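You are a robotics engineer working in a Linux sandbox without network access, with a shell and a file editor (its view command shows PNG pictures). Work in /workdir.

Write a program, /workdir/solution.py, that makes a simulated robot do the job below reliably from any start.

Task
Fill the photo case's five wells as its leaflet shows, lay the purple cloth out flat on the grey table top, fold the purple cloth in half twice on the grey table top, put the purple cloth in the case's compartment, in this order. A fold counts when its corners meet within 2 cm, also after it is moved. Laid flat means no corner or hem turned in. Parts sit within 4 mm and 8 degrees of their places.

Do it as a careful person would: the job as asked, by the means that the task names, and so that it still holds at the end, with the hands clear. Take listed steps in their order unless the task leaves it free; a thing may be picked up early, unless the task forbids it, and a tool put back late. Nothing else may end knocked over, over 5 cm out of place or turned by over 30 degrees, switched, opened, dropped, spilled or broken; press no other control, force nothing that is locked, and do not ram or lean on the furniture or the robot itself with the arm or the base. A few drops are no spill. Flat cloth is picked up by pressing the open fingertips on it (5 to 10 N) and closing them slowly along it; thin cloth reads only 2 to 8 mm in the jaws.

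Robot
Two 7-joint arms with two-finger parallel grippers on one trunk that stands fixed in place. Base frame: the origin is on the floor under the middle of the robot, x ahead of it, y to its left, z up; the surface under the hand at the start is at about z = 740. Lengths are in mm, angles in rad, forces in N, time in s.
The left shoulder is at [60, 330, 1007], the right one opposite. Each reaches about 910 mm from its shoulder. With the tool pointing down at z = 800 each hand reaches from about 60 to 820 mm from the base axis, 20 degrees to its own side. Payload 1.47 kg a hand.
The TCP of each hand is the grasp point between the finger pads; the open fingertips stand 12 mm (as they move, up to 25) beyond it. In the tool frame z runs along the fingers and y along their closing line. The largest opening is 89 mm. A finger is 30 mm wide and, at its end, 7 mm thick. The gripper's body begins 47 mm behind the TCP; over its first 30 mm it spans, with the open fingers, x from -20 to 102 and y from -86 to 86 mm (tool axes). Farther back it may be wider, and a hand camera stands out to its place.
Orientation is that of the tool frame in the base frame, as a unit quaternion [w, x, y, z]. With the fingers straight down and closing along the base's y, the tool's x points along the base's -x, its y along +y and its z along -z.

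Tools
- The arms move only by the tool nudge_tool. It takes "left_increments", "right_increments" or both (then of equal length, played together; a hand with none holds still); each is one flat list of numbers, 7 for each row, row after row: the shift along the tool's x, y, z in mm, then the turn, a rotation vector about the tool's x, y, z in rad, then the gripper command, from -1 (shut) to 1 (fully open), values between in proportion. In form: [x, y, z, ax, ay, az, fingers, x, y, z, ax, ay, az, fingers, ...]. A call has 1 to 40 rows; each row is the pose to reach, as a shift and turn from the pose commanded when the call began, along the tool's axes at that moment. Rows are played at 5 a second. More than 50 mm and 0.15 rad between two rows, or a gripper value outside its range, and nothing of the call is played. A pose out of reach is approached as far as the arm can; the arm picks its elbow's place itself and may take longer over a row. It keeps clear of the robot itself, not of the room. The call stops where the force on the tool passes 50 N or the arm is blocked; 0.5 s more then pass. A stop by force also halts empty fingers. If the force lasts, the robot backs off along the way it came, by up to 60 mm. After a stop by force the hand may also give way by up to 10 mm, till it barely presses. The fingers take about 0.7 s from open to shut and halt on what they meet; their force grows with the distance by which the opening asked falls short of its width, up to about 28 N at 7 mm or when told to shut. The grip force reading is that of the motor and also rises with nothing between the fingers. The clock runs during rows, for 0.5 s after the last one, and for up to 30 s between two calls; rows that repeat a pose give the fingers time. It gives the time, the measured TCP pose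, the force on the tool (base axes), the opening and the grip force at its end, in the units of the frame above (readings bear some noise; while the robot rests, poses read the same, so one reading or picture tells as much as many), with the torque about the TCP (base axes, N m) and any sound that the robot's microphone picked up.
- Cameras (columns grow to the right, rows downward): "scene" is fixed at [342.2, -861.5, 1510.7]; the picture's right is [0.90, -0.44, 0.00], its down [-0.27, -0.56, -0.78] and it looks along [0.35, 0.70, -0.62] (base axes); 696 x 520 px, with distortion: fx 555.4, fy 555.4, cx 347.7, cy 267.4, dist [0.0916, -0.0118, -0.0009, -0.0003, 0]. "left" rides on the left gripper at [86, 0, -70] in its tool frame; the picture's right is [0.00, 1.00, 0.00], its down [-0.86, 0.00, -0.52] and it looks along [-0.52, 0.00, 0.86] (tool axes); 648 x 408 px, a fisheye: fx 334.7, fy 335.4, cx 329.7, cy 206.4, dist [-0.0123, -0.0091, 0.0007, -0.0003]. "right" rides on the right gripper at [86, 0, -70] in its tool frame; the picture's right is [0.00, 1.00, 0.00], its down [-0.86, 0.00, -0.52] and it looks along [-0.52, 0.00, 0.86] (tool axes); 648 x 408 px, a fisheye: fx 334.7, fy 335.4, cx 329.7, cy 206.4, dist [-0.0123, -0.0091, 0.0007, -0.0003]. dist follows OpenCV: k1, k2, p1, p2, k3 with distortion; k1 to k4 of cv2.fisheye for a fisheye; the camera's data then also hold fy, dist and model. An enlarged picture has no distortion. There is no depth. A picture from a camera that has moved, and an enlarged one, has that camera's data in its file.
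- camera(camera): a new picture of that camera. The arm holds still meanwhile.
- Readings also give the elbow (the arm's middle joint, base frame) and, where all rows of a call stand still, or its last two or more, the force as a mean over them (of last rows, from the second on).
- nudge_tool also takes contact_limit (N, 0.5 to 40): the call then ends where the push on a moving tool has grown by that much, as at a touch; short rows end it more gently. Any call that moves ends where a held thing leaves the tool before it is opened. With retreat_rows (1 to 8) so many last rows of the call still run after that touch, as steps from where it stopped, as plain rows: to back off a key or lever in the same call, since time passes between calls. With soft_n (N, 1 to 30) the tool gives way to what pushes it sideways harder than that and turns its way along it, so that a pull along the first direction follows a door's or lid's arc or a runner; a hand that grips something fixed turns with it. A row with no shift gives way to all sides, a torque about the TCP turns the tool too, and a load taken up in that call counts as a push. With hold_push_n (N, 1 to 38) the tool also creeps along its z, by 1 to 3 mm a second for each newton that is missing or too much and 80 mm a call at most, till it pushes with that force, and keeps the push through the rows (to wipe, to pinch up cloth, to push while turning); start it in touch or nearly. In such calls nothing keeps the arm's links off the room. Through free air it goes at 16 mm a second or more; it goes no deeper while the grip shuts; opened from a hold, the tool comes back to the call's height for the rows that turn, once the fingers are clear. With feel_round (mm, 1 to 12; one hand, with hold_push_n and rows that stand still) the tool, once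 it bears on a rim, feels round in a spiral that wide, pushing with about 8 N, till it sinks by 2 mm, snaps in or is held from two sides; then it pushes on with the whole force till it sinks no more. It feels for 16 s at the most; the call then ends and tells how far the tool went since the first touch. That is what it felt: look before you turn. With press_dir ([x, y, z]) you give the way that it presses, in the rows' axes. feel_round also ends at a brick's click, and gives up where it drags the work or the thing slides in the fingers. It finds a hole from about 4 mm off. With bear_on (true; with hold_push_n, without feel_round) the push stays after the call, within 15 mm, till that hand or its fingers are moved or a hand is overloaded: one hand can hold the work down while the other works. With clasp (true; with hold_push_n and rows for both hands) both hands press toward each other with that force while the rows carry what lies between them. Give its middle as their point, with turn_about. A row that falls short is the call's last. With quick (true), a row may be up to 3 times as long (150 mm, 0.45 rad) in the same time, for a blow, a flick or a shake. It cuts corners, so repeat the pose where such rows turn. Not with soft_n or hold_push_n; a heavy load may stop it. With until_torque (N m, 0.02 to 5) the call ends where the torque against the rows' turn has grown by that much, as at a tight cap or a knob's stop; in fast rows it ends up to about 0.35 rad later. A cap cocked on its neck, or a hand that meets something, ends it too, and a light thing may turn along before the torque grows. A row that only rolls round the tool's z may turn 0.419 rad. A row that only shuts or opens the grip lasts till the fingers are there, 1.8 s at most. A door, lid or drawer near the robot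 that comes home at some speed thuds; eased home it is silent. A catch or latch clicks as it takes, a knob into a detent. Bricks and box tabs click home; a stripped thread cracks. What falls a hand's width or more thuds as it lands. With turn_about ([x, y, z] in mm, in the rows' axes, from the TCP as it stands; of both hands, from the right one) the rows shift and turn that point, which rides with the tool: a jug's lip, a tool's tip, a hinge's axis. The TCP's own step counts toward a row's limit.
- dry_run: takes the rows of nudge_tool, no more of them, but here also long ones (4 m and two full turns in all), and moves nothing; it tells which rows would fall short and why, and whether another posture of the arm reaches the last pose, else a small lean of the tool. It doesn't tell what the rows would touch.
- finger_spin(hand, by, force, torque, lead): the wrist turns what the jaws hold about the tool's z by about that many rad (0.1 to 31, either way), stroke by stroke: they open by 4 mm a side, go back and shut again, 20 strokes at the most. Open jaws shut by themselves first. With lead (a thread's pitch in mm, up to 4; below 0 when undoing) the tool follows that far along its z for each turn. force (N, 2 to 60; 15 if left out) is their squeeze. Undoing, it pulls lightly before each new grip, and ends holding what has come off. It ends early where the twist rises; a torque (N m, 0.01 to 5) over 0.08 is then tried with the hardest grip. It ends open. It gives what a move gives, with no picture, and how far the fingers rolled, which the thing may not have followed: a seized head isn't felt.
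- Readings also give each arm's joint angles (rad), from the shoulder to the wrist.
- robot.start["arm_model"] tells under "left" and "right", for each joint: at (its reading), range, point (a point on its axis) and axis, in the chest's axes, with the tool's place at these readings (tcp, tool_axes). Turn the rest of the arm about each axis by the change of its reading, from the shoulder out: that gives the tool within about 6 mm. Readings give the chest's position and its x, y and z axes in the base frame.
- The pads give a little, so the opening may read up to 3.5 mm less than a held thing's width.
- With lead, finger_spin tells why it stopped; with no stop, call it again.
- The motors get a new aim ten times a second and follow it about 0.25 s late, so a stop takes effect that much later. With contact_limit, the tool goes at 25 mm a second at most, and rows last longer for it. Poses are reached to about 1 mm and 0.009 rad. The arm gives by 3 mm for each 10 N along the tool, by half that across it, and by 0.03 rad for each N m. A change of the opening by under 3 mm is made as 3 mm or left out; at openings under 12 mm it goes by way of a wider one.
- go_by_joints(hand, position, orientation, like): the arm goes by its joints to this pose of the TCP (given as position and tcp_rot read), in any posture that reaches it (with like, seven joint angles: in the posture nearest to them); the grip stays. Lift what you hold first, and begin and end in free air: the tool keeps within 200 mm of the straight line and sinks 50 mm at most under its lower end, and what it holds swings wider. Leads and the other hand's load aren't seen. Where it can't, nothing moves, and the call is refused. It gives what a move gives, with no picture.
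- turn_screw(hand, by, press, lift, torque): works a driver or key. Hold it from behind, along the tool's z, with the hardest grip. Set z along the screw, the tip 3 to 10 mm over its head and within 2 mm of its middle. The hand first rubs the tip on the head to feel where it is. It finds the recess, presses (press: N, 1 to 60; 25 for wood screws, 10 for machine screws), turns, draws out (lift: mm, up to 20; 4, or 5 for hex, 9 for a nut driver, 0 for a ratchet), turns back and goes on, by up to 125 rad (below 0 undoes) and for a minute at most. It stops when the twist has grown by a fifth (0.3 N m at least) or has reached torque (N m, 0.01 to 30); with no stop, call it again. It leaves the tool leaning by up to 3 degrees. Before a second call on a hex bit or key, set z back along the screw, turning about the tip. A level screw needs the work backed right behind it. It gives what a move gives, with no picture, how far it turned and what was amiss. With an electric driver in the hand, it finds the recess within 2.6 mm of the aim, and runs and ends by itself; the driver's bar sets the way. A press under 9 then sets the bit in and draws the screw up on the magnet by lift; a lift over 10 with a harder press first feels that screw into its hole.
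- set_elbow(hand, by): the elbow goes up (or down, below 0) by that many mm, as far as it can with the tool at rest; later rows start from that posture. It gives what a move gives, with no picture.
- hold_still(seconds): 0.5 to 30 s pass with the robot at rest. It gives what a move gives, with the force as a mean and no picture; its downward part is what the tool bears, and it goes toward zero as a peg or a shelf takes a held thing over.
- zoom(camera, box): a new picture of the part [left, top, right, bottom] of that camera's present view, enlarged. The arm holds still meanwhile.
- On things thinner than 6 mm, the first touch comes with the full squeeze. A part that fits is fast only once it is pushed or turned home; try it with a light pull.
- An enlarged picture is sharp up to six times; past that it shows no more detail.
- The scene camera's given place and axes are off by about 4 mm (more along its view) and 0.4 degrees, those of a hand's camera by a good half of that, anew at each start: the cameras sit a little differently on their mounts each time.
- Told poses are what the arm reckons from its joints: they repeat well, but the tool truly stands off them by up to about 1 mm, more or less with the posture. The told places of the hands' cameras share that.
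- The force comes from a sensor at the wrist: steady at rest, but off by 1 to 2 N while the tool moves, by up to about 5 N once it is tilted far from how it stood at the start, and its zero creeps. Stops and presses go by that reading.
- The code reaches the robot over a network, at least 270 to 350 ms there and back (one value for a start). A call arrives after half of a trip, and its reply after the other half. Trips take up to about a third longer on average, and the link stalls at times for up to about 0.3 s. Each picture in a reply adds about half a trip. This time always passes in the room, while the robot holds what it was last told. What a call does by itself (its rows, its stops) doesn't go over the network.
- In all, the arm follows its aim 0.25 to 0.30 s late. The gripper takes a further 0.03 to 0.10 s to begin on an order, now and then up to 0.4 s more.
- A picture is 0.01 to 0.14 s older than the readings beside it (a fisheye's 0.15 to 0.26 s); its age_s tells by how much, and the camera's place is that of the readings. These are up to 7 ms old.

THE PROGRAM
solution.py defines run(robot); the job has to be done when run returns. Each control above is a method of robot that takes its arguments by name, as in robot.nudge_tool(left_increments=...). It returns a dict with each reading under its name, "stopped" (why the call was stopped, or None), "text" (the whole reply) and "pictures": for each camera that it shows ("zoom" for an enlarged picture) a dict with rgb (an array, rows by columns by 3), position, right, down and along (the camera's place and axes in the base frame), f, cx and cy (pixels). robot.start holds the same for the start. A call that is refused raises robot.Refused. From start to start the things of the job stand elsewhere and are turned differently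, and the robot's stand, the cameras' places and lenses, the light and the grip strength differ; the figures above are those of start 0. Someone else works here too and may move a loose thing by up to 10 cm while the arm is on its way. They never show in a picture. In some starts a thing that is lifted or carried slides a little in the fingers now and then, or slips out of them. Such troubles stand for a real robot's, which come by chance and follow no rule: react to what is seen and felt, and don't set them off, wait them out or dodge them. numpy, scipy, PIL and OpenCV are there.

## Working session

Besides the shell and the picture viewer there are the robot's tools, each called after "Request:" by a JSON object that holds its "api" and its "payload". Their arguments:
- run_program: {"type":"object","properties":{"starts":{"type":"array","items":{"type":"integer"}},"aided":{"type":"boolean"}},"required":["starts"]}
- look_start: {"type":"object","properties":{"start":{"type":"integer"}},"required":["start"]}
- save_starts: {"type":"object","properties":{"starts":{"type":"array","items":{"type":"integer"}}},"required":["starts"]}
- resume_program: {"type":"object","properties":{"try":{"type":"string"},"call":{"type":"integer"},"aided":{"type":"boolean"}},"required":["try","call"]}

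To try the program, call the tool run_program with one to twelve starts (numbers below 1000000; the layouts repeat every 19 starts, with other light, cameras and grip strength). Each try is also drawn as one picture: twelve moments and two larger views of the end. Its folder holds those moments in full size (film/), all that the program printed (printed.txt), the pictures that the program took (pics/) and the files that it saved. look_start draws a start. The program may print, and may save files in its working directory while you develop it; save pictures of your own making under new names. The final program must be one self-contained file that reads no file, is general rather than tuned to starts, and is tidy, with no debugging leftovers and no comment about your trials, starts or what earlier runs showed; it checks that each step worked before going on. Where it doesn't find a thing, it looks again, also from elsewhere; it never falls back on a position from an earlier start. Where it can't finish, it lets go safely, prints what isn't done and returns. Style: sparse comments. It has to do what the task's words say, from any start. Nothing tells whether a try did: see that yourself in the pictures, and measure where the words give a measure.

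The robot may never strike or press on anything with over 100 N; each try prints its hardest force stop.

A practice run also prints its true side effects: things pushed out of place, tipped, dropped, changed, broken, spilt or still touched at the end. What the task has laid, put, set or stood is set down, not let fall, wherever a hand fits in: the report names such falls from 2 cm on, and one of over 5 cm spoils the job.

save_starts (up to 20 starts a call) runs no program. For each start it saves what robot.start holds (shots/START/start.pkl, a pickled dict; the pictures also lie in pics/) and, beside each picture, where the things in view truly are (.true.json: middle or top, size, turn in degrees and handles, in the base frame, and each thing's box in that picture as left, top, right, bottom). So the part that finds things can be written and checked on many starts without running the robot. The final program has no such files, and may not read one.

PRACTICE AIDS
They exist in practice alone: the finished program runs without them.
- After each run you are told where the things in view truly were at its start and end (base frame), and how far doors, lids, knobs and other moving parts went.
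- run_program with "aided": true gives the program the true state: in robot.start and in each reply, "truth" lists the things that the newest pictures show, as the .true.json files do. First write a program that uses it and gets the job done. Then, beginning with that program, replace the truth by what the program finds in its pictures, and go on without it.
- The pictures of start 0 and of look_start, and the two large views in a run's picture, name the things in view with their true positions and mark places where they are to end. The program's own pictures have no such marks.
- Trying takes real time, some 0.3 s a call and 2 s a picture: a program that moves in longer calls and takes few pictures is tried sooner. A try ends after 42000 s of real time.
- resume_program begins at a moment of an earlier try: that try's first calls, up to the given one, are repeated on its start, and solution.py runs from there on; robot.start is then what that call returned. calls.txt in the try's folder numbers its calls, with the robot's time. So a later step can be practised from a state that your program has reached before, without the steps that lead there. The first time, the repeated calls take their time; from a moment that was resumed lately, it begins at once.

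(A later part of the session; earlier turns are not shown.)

```bash
cd /workdir && cat src/clothsee.py src/clothplan.py src/main.py
```

```text
# ---------------------------------------------------------------- seeing the cloth

CLOTH_SIDE = 340.0


def fit_line(points):
    middle = points.mean(0)
    return middle, np.linalg.svd(points - middle, full_matrices=False)[2][0]


def crossing(first, second):
    steps = np.linalg.lstsq(np.array([first[1], -second[1]]).T, second[0] - first[0], rcond=None)[0]
    return first[0] + steps[0] * first[1]


class Tip:
    """A point of the cloth's outline that juts out; `flaw` is near 0 for a crisp right angle."""

    def __init__(self, outline, index):
        self.index = index
        around = np.take(outline, np.arange(index - 35, index + 36), axis=0, mode="wrap")
        lines = fit_line(around[:26]), fit_line(around[-26:])
        self.sides = [line[1] * np.sign(line[1] @ (line[0] - outline[index])) for line in lines]
        self.angle = angle_between(*self.sides)
        self.xy = around[27 + np.argmin(around[27:44] @ sum(self.sides))]
        self.blunt = min(norm(crossing(*lines) - self.xy), 40.0)
        self.corner = crossing(*lines) if self.blunt < 12 else self.xy
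        self.flaw = max(self.blunt - 4, 0) / 10 + min(max(abs(self.angle - 90) - 6, 0) / 15, 3)


class Silhouette:
    """The cloth as seen from above, on the plane at height z; its outline runs counter-clockwise in 2 mm steps."""

    def __init__(self, view, middle, z):
        grid = lattice(middle - 340, middle + 340, 1)
        self.view, self.low, self.z = view, grid[0, 0], z
        purple = np.uint8(likeness(view.tone(at(grid, z)), "purple") > 0.7)
        self.mask = np.uint8(ndimage.binary_fill_holes(largest_blob(cv2.morphologyEx(purple, cv2.MORPH_CLOSE, disc(3)))))
        self.share = self.mask.sum() / CLOTH_SIDE ** 2
        if self.share < 0.03:
            return
        self.centre = grid[self.mask > 0].mean(0)
        self.depths = cv2.distanceTransform(self.mask, cv2.DIST_L2, 5) - cv2.distanceTransform(1 - self.mask, cv2.DIST_L2, 5)
        contour = max(cv2.findContours(self.mask, cv2.RETR_EXTERNAL, cv2.CHAIN_APPROX_NONE)[0], key=len)
        contour = ndimage.gaussian_filter1d(contour[:, 0] + self.low, 1.0, axis=0, mode="wrap")
        length = np.r_[0, np.cumsum(np.linalg.norm(np.diff(contour, axis=0), axis=1))]
        self.outline = np.stack([np.interp(np.arange(length[-1], 0, -2.0), length, column) for column in contour.T], -1)
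        back, ahead = (np.roll(self.outline, k, 0) - self.outline for k in (20, -20))
        inner = np.arctan2(ahead[:, 0] * back[:, 1] - ahead[:, 1] * back[:, 0], dot(ahead, back)) % (2 * np.pi)
        sharpest = inner == ndimage.minimum_filter1d(inner, 41, mode="wrap")
        self.tips = [Tip(self.outline, i) for i in np.flatnonzero(sharpest & (inner < np.radians(145)))]

    def depth(self, points):
        """How far inside the outline the points lie."""
        column, row = np.moveaxis(np.clip(np.round(np.asarray(points)[..., :2] - self.low).astype(int), 0, 679), -1, 0)
        return self.depths[row, column]

    def bulge(self, first, second):
        """How far the outline strays from the straight line on its way from one tip to the other."""
        arc = np.roll(self.outline, -first.index, 0)[:(second.index - first.index) % len(self.outline)]
        return np.abs((first.corner - arc) @ left_of(unit(second.corner - first.corner))).max()

    @cached_property
    def edges(self):
        """Start and end of the four straight sides that fit the outline, counter-clockwise."""
        corners = cv2.boxPoints(cv2.minAreaRect(np.float32(self.outline))).astype(float)
        for _ in range(2):
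            marks = np.linspace(corners, np.roll(corners, -1, 0), 31, axis=1)[:, 3:-3]
            lines = [fit_line(side) for side in self.outline[np.linalg.norm(marks[:, :, None] - self.outline, axis=3).argmin(2)]]
            corners = np.array([crossing(lines[k - 1], lines[k]) for k in range(4)])
        return np.stack([corners, np.roll(corners, -1, 0)], 1)

    def is_oblong(self, short, long, waves, blunt):
        """Whether the sides' lengths lie in these ranges, with the outline and the corners that near to them."""
        lengths = np.sort([length_of(edge) for edge in self.edges])
        depths = self.depth(np.linspace(self.edges[:, 0], self.edges[:, 1], 31))
        say("  oblong", lengths, np.abs(depths[4:-4]).max(), depths.max(), depths.min())
        return (short[0] < lengths[0] and lengths[1] < short[1] and long[0] < lengths[2] and lengths[3] < long[1]
                and max(depths.max(), -depths[4:-4].min()) < waves and depths.min() > -blunt)

    def inside_middle(self, edge, inset):
        """The point that far in from the middle of an edge."""
        along = unit(edge[1] - edge[0])
        return edge.mean(0) + (inset - self.depth(edge.mean(0) + np.outer(range(-25, 26, 5), along)).mean()) * left_of(along)

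    def matches(self, view, xy):
        """Whether the picture still shows this outline round that point."""
        grid = lattice(xy[:2] - 130, xy[:2] + 130, 3)
        tone, depth = view.tone(at(grid, self.z)), self.depth(grid)
        telling = np.isfinite(tone[..., 0]) & (np.abs(depth) > 8) & (np.abs(depth) < 22)
        wrong = ((likeness(tone, "purple") > 0.5) != (depth > 0)) & telling
        say("  match", wrong.sum(), telling.sum())
        return wrong.sum() <= 0.1 * telling.sum()


def clings(view, hand):
    """Whether cloth hides a good part of a finger pad."""
    pads = [hand.pos + skin([block + [[2], [-2]]], 4) @ hand.rot.T for block in finger_blocks(hand.width)[::4]]
    return any((likeness(view.tone(pad), "purple") > 0.7).mean() > 0.3 for pad in pads)


def length_of(edge):
    return norm(edge[1] - edge[0])


def facing(edge):
    return bearing(edge[1] - edge[0]) - 90


# ---------------------------------------------------------------- planning the cloth's ways

LEANS = np.array([(0, 90), *product((10, 20, 32, 45, 58), range(0, 360, 30))])
LEAN_AXES = np.array([turn(at(heading(way), 0), angle) @ tool_axes(0) for angle, way in LEANS])
BOTH_TIPS_LEVEL = (LEANS[:, 1] % 180 == 90) & (LEANS[:, 0] < 40)
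HOVER = 70.0


def excess(value, scale):
    return (np.maximum(value, 0) / scale) ** 2


class Grasp:
    """One pinch, or two side by side, by which the cloth is drawn along the heading `ahead`."""

    def __init__(self, ahead, opening, hands, spots, flips):
        self.ahead, self.opening, self.hands, self.flips = ahead, opening, hands, flips
        self.start = [(tip, closing + flip, 0) for (tip, closing), flip in zip(spots, flips)]
        tips = np.array([tip[:2] for tip, _ in spots])
        self.middle, self.span = tips.mean(0), norm(tips[0] - tips[-1])
        self.sides = tuple(np.sign((tips - self.middle) @ heading(ahead + 90)))

    def frame(self, middle, ahead, height, span=0, slant=0):
        """Each hand's fingertip point, yaw and roll; with a slant the wrist leads and the fingertips trail."""
        return [(at(middle + side * span / 2 * heading(ahead + 90), TABLE_Z + height), ahead + flip, slant * np.sign(flip))
                for side, flip in zip(self.sides, self.flips)]


class Sheet:
    """Cloth that hangs by `hang` from pinches `span` apart, and is laid by drawing it over the table."""

    def __init__(self, span, hang, run_up, end_height, slant=0):
        self.span, self.hang, self.run_up, self.end_height, self.slant = span, hang, run_up, end_height, slant
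        self.run, self.top = hang + run_up, hang + 22

    def carry(self, grasp, middle, ahead, end, goal, span):
        swing = wrap(goal - ahead)
        steps = np.linspace(0, 1, int(abs(swing) / 25) + 2)[1:]
        return [grasp.frame(middle + s * (end - self.run * heading(goal) - middle), ahead + s * swing, self.top, span) for s in steps]

    def lay(self, grasp, end, goal):
        """A shallow glide first, so that the table sweeps the lower hem backward instead of tucking it under."""
        profile = ((self.run - 8, self.hang + 2, 4, 0), (self.hang - 10, self.hang - 26, 4, 0.3),
                   (36, 36, 1, 1), (0, self.end_height, 0, 1))
        return [grasp.frame(end - back * heading(goal), goal, height, self.span - slack, share * self.slant)
                for back, height, slack, share in profile]


class Planner:
    def __init__(self, robot, room):
        self.robot, self.room = robot, room

    def grasps(self, ahead, opening, spots):
        """Every way to give the spots (place, closing direction) to the hands."""
        spots = [(at(xy, self.room.ground(xy)), closing) for xy, closing in spots]
        if max(self.room.table.gap(tip) for tip, _ in spots) > -8:
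            return []
        return [Grasp(ahead, opening, hands, spots, flips) for hands in permutations(self.robot.hands, len(spots))
                for flips in product((90, -90), repeat=len(spots))]

    def leans(self, hand, tip, yaw, roll, opening, before):
        """The cheapest postures that put the fingertips there and follow on from the one before."""
        rots = turn(UP, yaw) @ turn([1, 0, 0], roll) @ LEAN_AXES
        positions = tip + 14 * np.abs(rots[:, 2:, 0]) * UP - tip_length(opening) * rots[..., 2]
        stack = Posture(hand, positions, rots)
        good, costs = stack.ease > 0, excess(LEANS[:, 0], 65) + excess(0.15 - stack.ease, 0.4)
        if tip[2] < TABLE_Z + 30:
            good &= hand.reaches(positions + HOVER * UP, rots) & (BOTH_TIPS_LEVEL | bool(before and roll))
            costs += LEANS[:, 0] / 40
        if before:
            good &= np.abs(stack.roll - before.roll) < 2.2
            costs += 2 * (1 - rots[..., 2] @ before.rot[:, 2])
        for k in sorted(np.flatnonzero(good), key=costs.__getitem__)[:24]:
            widths = (opening,) if before or roll else (opening, opening / 2, 0)
            if all(self.room.clearance(hand, positions[k] + 6 * UP, rots[k], width) > 4 for width in widths):
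                yield costs[k], Posture(hand, positions[k], rots[k])

    def crossed(self, grasp, frame):
        first, second = (tip[:2] for tip, *_ in frame)
        return unit(first - second) @ left_of(unit(first + second)) * np.sign(grasp.hands[0].shoulder[1]) < -0.6

    def apart(self, grasp, pair):
        """Whether two arms stay clear of each other in those postures and, near the table, on the way up from them."""
        for rise in (0, HOVER) if pair[0][1].position[2] < TABLE_Z + 60 else (0,):
            arms = [Posture(hand, posture.position + rise * UP, posture.rot).balls for hand, (_, posture) in zip(grasp.hands, pair)]
            if ball_gap(*arms) < 4:
                return False
        return True

    def steer(self, grasp, frames, holding=False):
        """The cost of passing the frames and each hand's poses on the way, or None."""
        total, route = 0.0, {hand: [] for hand in grasp.hands}
        postures = [Posture(hand, hand.pos, hand.rot) if holding else None for hand in grasp.hands]
        for frame in frames:
            if len(frame) == 2 and self.crossed(grasp, frame):
                return None
            for breadth in (1, 16):
                choices = [list(islice(self.leans(hand, *aim, 10 if aim[2] else 30 if before else grasp.opening, before), breadth))
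                           for hand, aim, before in zip(grasp.hands, frame, postures)]
                ranked = sorted(product(*choices), key=lambda pair: sum(cost for cost, _ in pair))
                best = next((pair for pair in ranked if len(pair) == 1 or self.apart(grasp, pair)), None)
                if best:
                    break
            else:
                return None
            total, postures = total + sum(cost for cost, _ in best), [posture for _, posture in best]
            for hand, posture in zip(grasp.hands, postures):
                route[hand].append((posture.position, posture.rot, None))
        return total, route

    def sites(self, sheet, grasp, lure):
        """For each heading, the best places for the pinches to end: (cost, middle, heading)."""
        room, found = self.room, []
        grid = lattice((230, -250), (860, 480), 5)[:, ::3].reshape(-1, 2)
        for goal in range(0, 360, 15):
            ahead, across = heading(goal), heading(goal + 90)
            if sum(side * across @ unit(hand.shoulder[:2]) for hand, side in zip(grasp.hands, grasp.sides)) < -0.8:
                continue
            lying, swept = (Box((16 - back) / 2 * ahead, goal, back + 16, max(sheet.span + 42, 170))
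                            for back in (sheet.hang + 16, sheet.run))
            ends = grid[room.table.gap(grid[:, None] + lying.corners()).max(1) < 12]
            spare = [np.min([thing.gap(ends[:, None] + box.outline(4)).min(1) for thing in room.furniture()]
                            + [box.gap(np.vstack([room.case.corners(), room.case.centre]) - ends[:, None]).min(1)], axis=0) for box in (lying, swept)]
            costs = (excess(room.table.gap(ends[:, None] + lying.corners()).max(1) + 22, 18)
                     + excess(32 - spare[0], 22) + excess(8 - spare[0], 4) + excess(15 - spare[1], 30)
                     + excess(room.table.gap(ends - sheet.run * ahead) + 20, 70)
                     + lure(ends + lying.centre, goal))
            for hand, side in zip(grasp.hands, grasp.sides):
                for back, reach, scale in ((0, 680, 70), (sheet.run, 700 - 0.3 * sheet.top, 140)):
                    distance = np.linalg.norm(ends + side * sheet.span / 2 * across - back * ahead - hand.shoulder[:2], axis=1)
                    costs += excess(distance - reach, scale) + excess(255 - distance, 40)
            for _ in range(2 if len(ends) else 0):
                best = costs.argmin()
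                found.append((costs[best], ends[best], goal))
                costs[np.linalg.norm(ends - ends[best], axis=1) < 45] = np.inf
        return [site for site in found if site[0] < 40]

    def best_way(self, grasps, sheet, lure, frames, holding=False):
        """Of the grasps (cost, grasp) and all sites, the cheapest that the arms can do: (grasp, end, heading, route)."""
        sites, ranked = {}, []
        for cost, grasp in grasps:
            first = (0,) if holding else self.steer(grasp, [grasp.start])
            if first:
                key = frozenset(zip(grasp.hands, grasp.sides))
                if key not in sites:
                    sites[key] = self.sites(sheet, grasp, lure)
                ranked += [(cost + first[0] + price + excess(abs(wrap(goal - grasp.ahead)), 90), grasp, end, goal)
                           for price, end, goal in sites[key]]
        best, solved = (np.inf, None), 0
        for cost, grasp, end, goal in sorted(ranked, key=lambda way: way[0])[:200]:
            if cost > best[0] or solved > 14:
                break
            steered = self.steer(grasp, frames(grasp, end, goal), holding)
            if steered:
                best, solved = min(best, (cost + steered[0], (grasp, end, goal, steered[1])), key=lambda way: way[0]), solved + 1
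        if best[1]:  # dev
            say("  way", best[0], [(h.side[0], t.round().tolist()[:2], round(y)) for h, (t, y, _) in zip(best[1][0].hands, best[1][0].start)], round(best[1][0].ahead), "->", best[1][1], best[1][2], [[round(angle_between(p[1][:, 2], -UP)) for p in r] for r in best[1][3].values()])
        return best[1]


# ---------------------------------------------------------------- the job

STEPS = ["fill the wells", "lay the cloth flat", "fold the cloth", "fold the cloth again", "put the cloth in the compartment"]
CLOTH_TRIES = 4


class Job:
    def __init__(self, api):
        self.robot = Robot(api)
        self.room = Room(self.robot)
        self.packer, self.folder = Packer(self.robot, self.room), Folder(self.robot, self.room)
        self.done = 0

    def uncover_wells(self):
        robot, room = self.robot, self.room
        for yaw in (-70, -110, -70, -200, -290):
            robot.follow({robot.left: [robot.left.rest()]})
            if room.measure_wells(yaw):
                return
            if room.heap.gap(room.foam().outline()).min() < 0:
                self.folder.draw_out(self.folder.survey())
            robot.rearrange({})
            room.survey()
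        raise GiveUp("the wells were not found")

    def lay_flat(self, shape):
        folder = self.folder
        if not folder.is_flat(shape):
            shape = folder.flatten(shape)
        if not self.robot.left.mount.any():
            shape = folder.calibrate(shape)
        if folder.square_up(shape):
            shape = folder.survey()
        return shape if folder.is_flat(shape) else folder.flatten(shape)

    def fold_and_stow(self, shape):
        """Go on from the flat cloth for as long as each step is seen to have worked, or to have changed nothing."""
        folder = self.folder
        looks = {2: folder.is_flat, 3: folder.is_strip, 4: folder.is_packet, 5: folder.is_stowed}
        self.done = 2
        for _ in range(8):
            say("PHASE", STEPS[self.done])
            if not (folder.stow(shape) if self.done == 4 else folder.fold(shape, self.done == 2)):
                break
            shape = folder.survey(TABLE_Z + 4.5 * self.done - 4)
            if looks[self.done + 1](shape):
                self.done += 1
            elif not looks[self.done](shape):
                break
            if self.done == len(STEPS):
                return shape
        self.done = 1
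        return shape

    def work(self):
        robot, packer, folder = self.robot, self.packer, self.folder
        self.room.survey()
        self.uncover_wells()
        packer.fill(KINDS)
        self.done = 1
        say("PHASE", STEPS[self.done])
        packer.make_room()
        shape = self.fold_and_stow(self.lay_flat(folder.survey()))
        for _ in range(CLOTH_TRIES - 1):
            if self.done < len(STEPS):
                say("PHASE again")
                folder.draw_out(shape)
                shape = self.fold_and_stow(self.lay_flat(folder.survey()))
        if self.done < len(STEPS):
            raise GiveUp("the cloth would not fold neatly")
        say("PHASE check")
        robot.rearrange({})
        packer.fill(packer.unseated(KINDS))

    def withdraw(self):
        """Set down whatever is still held and take the hands clear."""
        robot = self.robot
        if any(map(holds_cloth, robot.hands)):
            self.folder.put_down()
        for hand in robot.hands:
            if hand.width > hand.opening + 3:
                robot.move(hand, at(hand.pos, TABLE_Z + 25), speed=25, contact_limit=3)
                robot.grip([hand], hand.width + 14, rows=3)
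                robot.move(hand, hand.pos + 100 * UP, speed=120)
        robot.rearrange({})


def run(robot):
    robot = Spy(robot)  # dev
    job = Job(robot)
    try:
        job.work()
        print("Done: the wells are filled and the cloth lies folded in the compartment.")
    except (GiveUp, robot.Refused) as trouble:
        print(f"Stopped: {trouble}. Not done: {', '.join(STEPS[job.done:] or STEPS[:1])}.")
        say("STOPPED", trouble)
    except Exception:  # dev
        say(__import__("traceback").format_exc())
    with suppress(GiveUp, robot.Refused):
        job.withdraw()
    say("END", job.done, Spy.me.state["t"])
```

```bash
cd /workdir && cat src/roomsee.py src/room.py
```

```text
# ---------------------------------------------------------------- colours and edges

def near(value, middle, half_width):
    return ramp(np.abs(value - middle), 1.5 * half_width, 0.5 * half_width)


COLOURS = {
    "orange": lambda rg, gb, light: ramp(rg + gb, 0.58, 0.7) * ramp(rg, 0.08, 0.16),
    "wood": lambda rg, gb, light: near(rg, 0.17, 0.08) * near(gb, 0.29, 0.13),
    "foam": lambda rg, gb, light: near(rg, 0, 0.08) * near(gb, -0.05, 0.08) * ramp(light, -0.15, -0.4),
    "purple": lambda rg, gb, light: ramp(gb, -0.12, -0.28) * ramp(rg, 0.02, 0.1),
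    "lined": lambda *tone: np.maximum(COLOURS["orange"](*tone), 0.65 * COLOURS["purple"](*tone)),
    "green": lambda rg, gb, light: ramp(rg, -0.15, -0.35) * ramp(gb, 0.08, 0.22),
    "yellow": lambda rg, gb, light: ramp(gb - 2.2 * rg, -0.02, 0.15) * ramp(gb, 0.25, 0.5) * ramp(rg, -0.1, 0),
    "blue": lambda rg, gb, light: ramp(rg + gb, -0.06, -0.3) * ramp(rg, 0.0, -0.08),
    "black": lambda rg, gb, light: ramp(light, -0.45, -0.8) * ramp(rg - gb, 0.45, 0.3),
    "white": lambda rg, gb, light: near(rg, 0.02, 0.08) * near(gb, 0.03, 0.12) * ramp(light, -0.5, 0.4),
    "cream": lambda rg, gb, light: near(rg, 0.04, 0.09) * near(gb, 0.08, 0.12) * ramp(light, -0.7, -0.1),
}


def likeness(tone, colour):
    """From 0 to 1; a half where the picture shows nothing."""
    return np.nan_to_num(COLOURS[colour](*np.moveaxis(tone, -1, 0)), nan=0.5)


def find_edges(view, points, outward, reach, contrast):
    """Pixels of the best edge within `reach` mm of each point, its normal in mm per pixel, and its sharpness."""
    pixels = view.project(points)
    tangent = view.project(points + outward) - pixels
    scale = view.focal[0] / np.linalg.norm(points - view.origin, axis=1)
    normals = unit(tangent)
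    steps = np.linspace(-1, 1, 31)
    offsets = np.maximum(reach * scale, 3)[:, None] * steps
    probes = pixels[:, None] + normals[:, None] * offsets[..., None]
    gap = normals[:, None] * np.maximum(offsets[:, -1] / 12, 1.2)[:, None, None]
    strength = np.nan_to_num(contrast(view.tone_at(probes - gap) - view.tone_at(probes + gap))) * (1 - 0.5 * steps ** 2)
    best, rows = np.clip(strength.argmax(1), 1, 29), np.arange(len(points))
    before, peak, after = (strength[rows, best + k] for k in (-1, 0, 1))
    fine = np.clip((before - after) / np.minimum(2 * (before - 2 * peak + after), -1e-9), -1, 1)
    found = pixels + normals * (offsets[rows, best] + fine * offsets[:, 16])[:, None]
    return found, normals / scale[:, None], ramp(peak, 0.02, 0.1), np.isfinite(view.tone_at(pixels)[:, 0])


def any_step(change):
    return np.linalg.norm(change, axis=-1)


def darker_inside(change):
    return -change[..., 2]


def warmer_inside(change):
    return change[..., 0] + change[..., 1]


def fit_edges(views, outline, guess, reaches, contrast, slack=None):
    """Fit `outline(values, view) -> points, outward` to the pictures; also gives the share of it that was seen."""
    values = guess = np.array(guess, float)
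    slack = np.full(len(guess), 1e3) if slack is None else np.array(slack, float)

    def misses(trial):
        shapes = [outline(trial, view)[0] for view in views]
        return np.concatenate([((view.project(shape) - found) * normals).sum(1)
                               for view, shape, (found, normals, _, _) in zip(views, shapes, edges)])

    for reach in reaches:
        edges = [find_edges(view, *outline(values, view), reach, contrast) for view in views]
        sharp, shown = (np.concatenate([edge[k] for edge in edges]) for k in (2, 3))
        miss, step = misses(values), np.zeros(len(values))
        slopes = np.array([misses(values + nudge) - miss for nudge in np.eye(len(values)) / 100]).T * 100
        for _ in range(8):
            trusted = slopes.T * sharp ** 2 / (1 + ((miss + slopes @ step) / (reach / 4)) ** 2)
            step = -np.linalg.solve(trusted @ slopes + np.diag(slack ** -2), trusted @ miss + (values - guess) / slack ** 2)
        values = values + step
    return values, float(sharp @ (np.abs(misses(values)) < 0.4 * reaches[-1]) / max(shown.sum(), len(shown) / 3))


# ---------------------------------------------------------------- seeing the room

TABLE_SIZE = (797.0, 920.0)
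CASE_SIZE, CASE_TOP, CASE_FLOOR = (336.0, 216.0), TABLE_Z + 26, TABLE_Z + 5
COMPARTMENT_AT, COMPARTMENT_SIZE = (56.0, 0.0), (216.0, 208.0)
FOAM_AT, FOAM_SIZE, WELL_DEPTH = (-108.0, 0.0), (112.0, 208.0), 14.0
CASE_BLOCKS = [((-110, 0), (116, 216)), ((166, 0), (4, 216)), ((0, 106), (336, 4)), ((0, -106), (336, 4))]
BOARD_SIZE, BOARD_TOP = (320.0, 80.0), TABLE_Z + 9
FIELD = (np.array([120.0, -760.0]), np.array([1000.0, 640.0]))


def colour_cast(view):
    """The tint of the grey table top, the commonest in the middle of the work space."""
    tone = view.tone(at(lattice((380, -350), (750, 350), 5), TABLE_Z)).reshape(-1, 3) + view.cast
    tint = tone[np.abs(tone).max(1) < 0.4, :2]
    middle = np.median(tint, axis=0)
    return np.r_[np.median(tint[np.abs(tint - middle).max(1) < 0.06], axis=0), 0]


def find_table(left_view, right_view):
    grid = lattice(*FIELD, 2)
    left, right = (view.tone(at(grid, TABLE_Z)) for view in (left_view, right_view))
    xs, ys = grid[0, :, 0], grid[:, 0, 1]
    light = np.median(np.nan_to_num(np.where(ys[:, None] > 0, left[..., 2], right[..., 2]))[np.abs(ys) < 330], axis=0)
    rise = np.exp(ndimage.minimum_filter1d(light, 13, origin=-6)[3:]) - np.exp(light[:-3])
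    front = xs[np.argmax(rise * (xs[:-3] < 480))] + 3
    strip = (xs > front + 10) & (xs < front + 480)
    wood = np.median(likeness(right[:, strip], "wood"), axis=1)
    light = np.median(np.nan_to_num(left[:, strip, 2]), axis=1)
    seam = ndimage.uniform_filter1d(wood, 61, origin=30) * (wood - np.roll(wood, -4))
    brink = np.roll(np.abs(light - np.roll(light, -4)), -int(TABLE_SIZE[1] / 2))
    side = ys[np.argmax((seam + np.minimum(brink, 0.3)) * (ys < -300))] + 4
    return Box([front + TABLE_SIZE[0] / 2, side + TABLE_SIZE[1] / 2], 0, *TABLE_SIZE)


def match_box(view, table, z, size, panels):
    """The best place on the table for a box with panels (colour, middle, size, weight), and its score."""
    step, half = 5.0, 5.0 * np.ceil(np.hypot(*size) / 10 + 3)
    low, high = table.centre - table.half, table.centre + table.half - [200, 0]
    grid, stencil = lattice(low - half, high + half, step), lattice((-half, -half), (half + 1, half + 1), step)
    tone, on_table = view.tone(at(grid, z)), table.gap(grid) < 0
    fields = {colour: np.float32(np.where(on_table, 2 * likeness(tone, colour) - 1, -1)) for colour, *_ in panels}
    best = (-np.inf,)
    for yaw in range(-180, 180, 3):
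        box, score = Box([0, 0], yaw, *size), 0
        for colour, middle, extent, weight in panels:
            cover = np.float32(ramp(Box(box.point(middle), yaw, *extent).gap(stencil), step / 2, -step / 2))
            score = score + weight * cv2.matchTemplate(fields[colour], cover, cv2.TM_CCORR) / cover.sum()
        row, column = np.unravel_index(score.argmax(), score.shape)
        if score[row, column] > best[0]:
            best = (score[row, column], Box(grid[row, column] + half, yaw, *size, z))
    return best


def refine_box(views, box, reaches):
    def outline(values, view):
        moved = Box(values[:2], values[2], *2 * box.half)
        return at(moved.outline(24), box.top), at(np.tile(heading(values[2] + np.arange(90, 361, 90)), (24, 1)), 0)

    values, seen = fit_edges(views, outline, [*box.centre, box.yaw], reaches, warmer_inside)
    return Box(values[:2], values[2], *2 * box.half, box.top), seen


def find_case(view, table):
    score, case = match_box(view, table, CASE_TOP, CASE_SIZE,
                            [("lined", (58, 0), (220, 216), 0.7), ("foam", FOAM_AT, FOAM_SIZE, 0.3)])
    return refine_box([view], case, (14, 7, 4))[0] if score > 0.2 else None


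def find_board(view, table):
    score, board = match_box(view, table, BOARD_TOP, BOARD_SIZE, [("wood", (0, 0), BOARD_SIZE, 1.0)])
    return refine_box([view], board, (10, 5))[0] if score > -0.2 else None


def find_leaflet(view, table, known):
    """The printed stand at the back: the largest stretch of busy pattern there."""
    grid = lattice(table.centre - table.half + [350, 15], table.centre + table.half - [90, 15], 3)
    light = view.tone(at(grid, TABLE_Z))[..., 2]
    busy = ndimage.maximum_filter(np.nan_to_num(light, nan=-9), 5) - ndimage.minimum_filter(np.nan_to_num(light, nan=9), 5) > 0.22
    for thing in known:
        busy &= thing.gap(grid) > 25
    blob = largest_blob(busy)
    return Prism(grid[blob], TABLE_Z + 270) if blob.sum() > 600 else None


def find_heap(views, table):
    grid = lattice(*FIELD, 3)
    purple = np.any([likeness(view.tone(at(grid, TABLE_Z + 15)), "purple") > 0.6 for view in views], axis=0)
    blob = largest_blob(purple & (table.gap(grid) < 30))
    return grid[blob] if blob.sum() > 200 else None


def ring(centre, radius, count=48):
    outward = at(heading(np.arange(count) * 360 / count), 0)
    return centre + radius * outward, outward


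def find_wells(view, foam):
    """Rows of x, y, radius for the five dark circles in the foam, the widest first."""
    local = lattice(-foam.half, foam.half, 1)
    light = np.nan_to_num(view.tone(at(foam.point(local), CASE_TOP))[..., 2], nan=-0.5)
    slopes = [np.clip(ndimage.gaussian_filter(light, 1, order=order), -0.06, 0.06) for order in ((0, 1), (1, 0))]
    radii, stencil = np.arange(10, 31, 1.0), lattice((-33, -33), (34, 34), 1)
    scores = []
    for radius in radii:
        band = ramp(np.abs(np.linalg.norm(stencil, axis=2) - radius), 1.2, 0)
        scores.append(sum(cv2.filter2D(slope, -1, band * unit(stencil)[..., k] / band.sum(), borderType=cv2.BORDER_CONSTANT)
                          for k, slope in enumerate(slopes)))
    scores, wells = np.array(scores), []
    for _ in range(5):
        size, row, column = np.unravel_index(scores.argmax(), scores.shape)
        if scores[size, row, column] < 0.025:
            return None
        wells.append([*foam.point(local[row, column]), radii[size]])
        scores[:, np.linalg.norm(local - local[row, column], axis=2) < radii[size] + 14] = 0
    return np.array(sorted(wells, key=lambda well: -well[2]))


def refine_well(view, xy, radius):
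    """Where the well is in this picture, or None if it is not near `xy`."""
    xy, seen = fit_edges([view], lambda values, _: ring(at(values, CASE_TOP), radius), xy, (6, 3, 1.5, 1), darker_inside)
    return xy if seen > 0.6 else None


def calibrate(views, wells):
    """The camera's true seat on the hand and the wells' true places, from pictures at several turns and heights."""
    def outline(values, view):
        view.remount(values[:6])
        rings = [ring(at(xy, CASE_TOP), radius) for xy, radius in zip(values[6:].reshape(-1, 2), wells[:, 2])]
        return [np.vstack(column) for column in zip(*rings)]

    guess = np.r_[np.zeros(6), wells[:, :2].ravel()]
    values, seen = fit_edges(views, outline, guess, (10, 5, 2, 1), darker_inside, [4] * 6 + [100] * 2 * len(wells))
    return values[:6], values[6:].reshape(-1, 2), seen


# ---------------------------------------------------------------- what stands where

WELL_PLAY = 1.0


class Room:
    def __init__(self, robot):
        self.robot = robot
        self.table = self.case = self.board = self.leaflet = self.heap = None
        self.cloth = self.overview = None
        self.wells, self.parts = {}, {}
        self.sightings, self.false_leads = [], []

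    def survey(self):
        robot, left, right = self.robot, self.robot.left, self.robot.right
        for x, y in ((480, -230), (420, -160), (550, -300)):
            robot.follow({left: [(*left.vantage(at([x, y + 490], TABLE_Z), 590, 90, -18), MAX_OPENING)],
                          right: [(*right.vantage(at([x, y], TABLE_Z), 590, 270, -26, 26), MAX_OPENING)]})
            views = [robot.look(left), robot.look(right)]
            for hand, view in zip((left, right), views):
                hand.cast = view.cast = colour_cast(view)
            self.table = find_table(*views)
            if self.take_in(views) and self.heap:
                return
        raise GiveUp("the case or the cloth was not found")

    def take_in(self, views):
        case, heap = find_case(views[-1], self.table), find_heap(views, self.table)
        if heap is not None:
            self.cloth, self.heap = heap.mean(0), Prism(heap, TABLE_Z + 55)
        if case is not None:
            self.case, self.board, self.overview = case, find_board(views[-1], self.table), views[-1]
            known = [thing for thing in (self.case, self.board, self.heap) if thing]
            self.leaflet = find_leaflet(views[-1], self.table, known) or self.leaflet
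            say("  room", self.table.centre, case.centre, case.yaw, self.cloth)
        return case is not None

    def look_for_case(self):
        robot, hand = self.robot, self.robot.right
        for yaw in (270, 180, 90):
            target = at(np.minimum(self.case.centre, [550, -180]), TABLE_Z)
            robot.travel(hand, *hand.vantage(target, 560, yaw, -24, 24))
            if self.take_in([robot.look(hand)]):
                return
        raise GiveUp("the case was not found")

    def check_case(self, view):
        """Look for the case anew unless the picture shows it where it was."""
        case = find_case(view, self.table)
        if case is None or np.abs(case.corners() - self.case.corners()).max() > 15:
            self.robot.rearrange({})
            self.look_for_case()

    def compartment(self):
        return Box(self.case.point(COMPARTMENT_AT), self.case.yaw, *COMPARTMENT_SIZE)

    def foam(self):
        return Box(self.case.point(FOAM_AT), self.case.yaw, *FOAM_SIZE)

    def well_view(self, yaw, distance=290, along=0):
        hand, target = self.robot.right, at(self.case.point(np.add(FOAM_AT, [0, along])), CASE_TOP)
        yaw += bearing(target - hand.shoulder)
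        self.robot.travel(hand, *hand.vantage(target, distance, yaw, -12 if distance > 250 else 0, 20))
        return self.robot.zoom(hand, target, 0.42 * distance)

    def measure_wells(self, first_yaw):
        """Find the wells, give each its part by width, and learn how the right camera sits."""
        kinds = sorted(KINDS, key=lambda kind: -kind.radius)
        views = [self.well_view(first_yaw)]
        wells = find_wells(views[0], self.foam())
        if wells is None or np.abs(wells[:, 2] - [kind.radius + WELL_PLAY for kind in kinds]).max() > 2:
            return False
        wells[:, 2] = [kind.radius + WELL_PLAY for kind in kinds]
        views += [self.well_view(*pose) for pose in ((-70, 180, -50), (-160,), (-250,), (-250, 180, 50))]
        mount, places, seen = calibrate(views, wells)
        say("  calibrated", mount, seen * 100)
        if seen > 0.8:
            self.robot.right.mount = mount
            self.overview.remount(mount)
            self.case = find_case(self.overview, self.table) or self.case
            self.wells = dict(zip(kinds, self.case.local(places)))
        return seen > 0.8

    def well(self, kind):
        return self.case.point(self.wells[kind])

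    def ground(self, xy):
        if self.case.gap(xy) < 0:
            return CASE_FLOOR if self.compartment().gap(xy) < 0 else CASE_TOP
        return BOARD_TOP if self.board and self.board.gap(xy) < 0 else TABLE_Z

    def look_for_parts(self, kinds, attempt):
        """Note roughly where those parts are; each attempt looks from another place."""
        robot, hand = self.robot, self.robot.right
        corner = self.table.centre - self.table.half
        shift, yaw = (((240, 220), 270), ((240, 260), 180), ((200, 180), 90), ((300, 420), 270))[attempt % 4]
        robot.travel(hand, *hand.vantage(at(corner + shift, TABLE_Z), 480, yaw, -15, 20), MAX_OPENING)
        robot.untangle(hand)
        view = robot.look(hand)
        self.parts = {kind: part for kind, part in self.parts.items() if kind not in kinds}

        def allowed(grid):
            free = (self.table.gap(grid) < (15 if attempt < 2 else 90)) & (grid[..., 0] < corner[0] + 450)
            free &= np.linalg.norm(grid - hand.shoulder[:2], axis=-1) < 730
            if self.leaflet:
                free &= self.leaflet.gap(grid) > 20
            return free & (self.case.gap(grid) > 0) if attempt == 0 else free

        self.sightings = [part for part in spot_parts(view, kinds, allowed, self.ground) if part.score > 0.12]
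        self.parts.update({kind: leads[0] for kind in kinds if (leads := self.leads(kind))})
        for kind in kinds: say("  spotted", kind.name, [(p.centre[:2].round().tolist(), round(p.score * 100)) for p in self.leads(kind)])  # dev

    def leads(self, kind):
        """The sightings of that kind, the most promising first."""
        def promise(part):
            def here(others):
                return [other for other in others if norm((other.centre - part.centre)[:2]) < 24]

            rival = any(other.score > part.score for other in here(self.sightings))
            refuted = sum(other.kind is kind for other in here(self.false_leads))
            return part.score - 0.15 * rival - 0.25 * refuted - 0.3 * (self.foam().gap(part.centre) < 10)

        return sorted((part for part in self.sightings if part.kind is kind), key=promise, reverse=True)

    def furniture(self):
        return [thing for thing in (self.case, self.board, self.leaflet) if thing]

    def obstacles(self):
        case = self.case
        walls = [Box(case.point(middle), case.yaw, *size, CASE_TOP) for middle, size in CASE_BLOCKS]
        neighbour = Box(self.table.centre - [0, TABLE_SIZE[1] + 10], 0, *TABLE_SIZE, TABLE_Z + 70)
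        stand = [Box(hand.shoulder, 0, 150, 150, hand.shoulder[2] + 80) for hand in self.robot.hands]
        return walls + self.furniture()[1:] + stand + [neighbour, Box([0, 0], 0, 380, 940, TABLE_Z + 20)]

    def clearance(self, hand, position, rot, opening, skip=None):
        """How far the gripper and the wrist stay from what stands on the table, and from its top but for the fingertips."""
        things = self.obstacles() + [part for kind, part in self.parts.items() if kind is not skip]
        local = gripper_points(round(opening))
        points = np.vstack([position + local @ rot.T, hand.shoulder + Posture(hand, position, rot).wrist])
        height = points[:, 2] - TABLE_Z + np.r_[np.where(local[:, 2] > -20, 12, 0), 0]
        gaps = np.min([height] + [thing.distance(points) for thing in things], axis=0)
        return float(min(gaps[:-1].min(), gaps[-1] - 75))
```

```bash
cd /workdir; cat dev.py; cat v/head.py; cat v/x_loop.py
```

```text
"""helpers for experiments"""
import sys,time,pickle,os,json
for _f in open('/workdir/src/ORDER').read().split(): exec(compile(open(f'/workdir/src/{_f}.py').read(),_f+'.py','exec'))
class Spy:
    """logs calls; keeps the truth if there is one"""
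    def __init__(s,api):
        Spy.me=s; s._a=api; s.start=dict(api.start); s.Refused=api.Refused; s.n=0; s.truth={}; s.pics=[]; s.state=s.start
        s.no=int(os.getcwd().split('start')[-1]); s0=f'/workdir/v/start{s.no}.pkl'
        if s.start.get('t')==0: pickle.dump(s.start,open(s0,'wb'))
        else:
            s0=pickle.load(open(s0,'rb')); s.start['arm_model']=s0['arm_model']; s.start['pictures']=s0['pictures']
        s.log=open('log.txt','w',buffering=1); s._t(s.start); s.t0=time.time()
        if 'left_position' not in s.start: s.start.update({k:v for k,v in s.hold_still(seconds=0.5).items() if k!='pictures'})
    def _t(s,r):
        for t in r.get('truth') or []: s.truth[t['name']]=t
    def say(s,*a): print(*a,file=s.log)
    def __getattr__(s,name):
        def call(**kw):
            if time.time()-s.t0>getattr(Spy,'cap',9e9): Spy.cap=9e9; raise GiveUp('CAP')
            t=time.time(); r=getattr(s._a,name)(**kw); s.n+=1; s._t(r)
            opts={k:(len(v)//7 if k.endswith('increments') else np.round(v).tolist() if k=='box' else v) for k,v in kw.items()}
            line=f"[{s.n}] {name} {opts} real={time.time()-t:.1f}/{time.time()-s.t0:.0f}".replace('_increments','').replace("'",'').replace('nudge_tool ','')
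            if 'left_position' in r:
                s.state=r
                line+=f" t={r['t']}"
                for h in ('left','right'):
                    if h+'_increments' in kw or kw.get('hand')==h: line+=f" {h[0].upper()}{r[h+'_position']} F{r[h+'_ft_force']} w{r[h+'_width']} q{np.round(r[h+'_joint angles'],1).tolist()}".replace(', ',',')
                extra=[l for l in r['text'].split('\n') if not l.startswith(('left_','right_','t:','chest','left joints','right joints'))]
                if extra: line+=' !! '+str(extra)[:170]
            elif name=='dry_run': line+=r['text']
            for c,p in r.get('pictures',{}).items():
                side=kw.get('camera'); q=dict(p); q['rgb']=cv2.imencode('.png',p['rgb'])[1]
                q.update(n=s.n,side=side,truth=dict(s.truth),tool=[s.state.get(f'{side}_{k}') for k in ('position','tcp_rot','width')])
                os.makedirs('pk',exist_ok=True); pickle.dump(q,open(f'pk/{s.n:03d}.pkl','wb'))
            s.say(line)
            return r
        return call
    def cloth(s):
        t=s.truth.get('purple cloth')
        if t: s.say('   true',np.int32(t['own_corners']).tolist(),t['lies_open'],t['top_z'],'d',[round(norm(np.subtract(t['own_corners'][i],t['own_corners'][j]))) for i,j in ((0,1),(1,2),(2,3),(3,0),(0,2),(1,3))]); return np.array(t['own_corners'])
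def cam_pose(cam_at,yaw,pitch):
    R=tool_axes(yaw,pitch); return np.array(cam_at,float)-R@CAMERA_IN_TOOL,R
def load(f):
    q=pickle.load(open(f,'rb')); q['rgb']=cv2.imdecode(q['rgb'],1); tool=None
    if q['tool'][0] is not None:
        w,x,y,z=q['tool'][1]; tool=(np.array(q['tool'][0]),Rotation.from_quat([x,y,z,w]).as_matrix(),q['tool'][2])
    v=View(q,tool); v.truth=q['truth']; v.side=q['side']; v.n=q['n']; v.width=q['tool'][2]; return v

def say(*a): print(*[np.round(x,1).tolist() if isinstance(x,(np.ndarray,float)) else x for x in a],file=Spy.me.log if hasattr(Spy,'me') else sys.stdout)
class TrueRoom:
    def __init__(s,x):
        sys.path.insert(0,'/workdir'); T={}
        for c in ['scene','left','right']:
            for t in json.load(open(f'/workdir/shots/{x.no%19}/pics/000_{c}.true.json'))['things']: T[t['name']]=t
        s.table=Box(T['grey table top']['top'],0,787,910); c=T['orange photo case']; s.case=Box(c['centre'],c['yaw']+90,336,216,766); s.cloth=np.array(T['purple cloth']['centre'][:2])
import glob
def views(d): return [load(f) for f in sorted(glob.glob(d+'/pk/*.pkl'))]
exec(open('/workdir/exp.py').read())
import traceback
def setup(api):
    global x,b,room,f,L,R
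    x=Spy(api); b=Robot(x); room=Room(b); T=TrueRoom(x)
    room.table,room.case=T.table,T.case; room.check_case=lambda v:0; room.look_for_case=lambda:0
    C=x.cloth()[:,:2]; room.cloth=np.array(x.truth['purple cloth']['centre'][:2]); f=Folder(b,room); L,R=b.hands
def rep(n,hands=()):
    t=x.truth['purple cloth']; C=np.array(t['own_corners']); a=heading(f.ahead); m=C.mean(0); D=C-m
    say(n,'at',m.round(),'fwd',(D[:,:2]@a).round(),'lat',(D[:,:2]@left_of(a)).round(),'z',D[:,2].round(),'max',round(np.linalg.norm(C[:,None]-C,axis=2).max()),'top',t['top_z'],L.width,R.width)
    for h in hands: closeup(b,h)
def run(api):
    setup(api)
    try: go()
    except Exception: say(traceback.format_exc())

Spy.cap=90*60
_work0=Job.work
def _work(self):
    x=Spy.me; f=self.folder
    _work0(self); say('SUCCESS')
    while 1:
        say('PHASE again'); f.draw_out(f.survey())
        self.fold_and_stow(self.lay_flat(f.survey()))
        if self.done==5: say('SUCCESS')
Job.work=_work
_survey0=Folder.survey
def _survey(self,z=TABLE_Z+2,yaw=180):
    s=_survey0(self,z,yaw); x=Spy.me; C=np.array(x.truth['purple cloth']['own_corners'])
    hand=self.robot.left if norm(self.robot.left.pos-s.view.tool[0])<1 else self.robot.right
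    if z>TABLE_Z+3:
        done=[]
        for c in C:
            if all(norm(c-d)>60 for d in done): done.append(c); self.robot.zoom(hand,c,60)
    return s
Folder.survey=_survey
```

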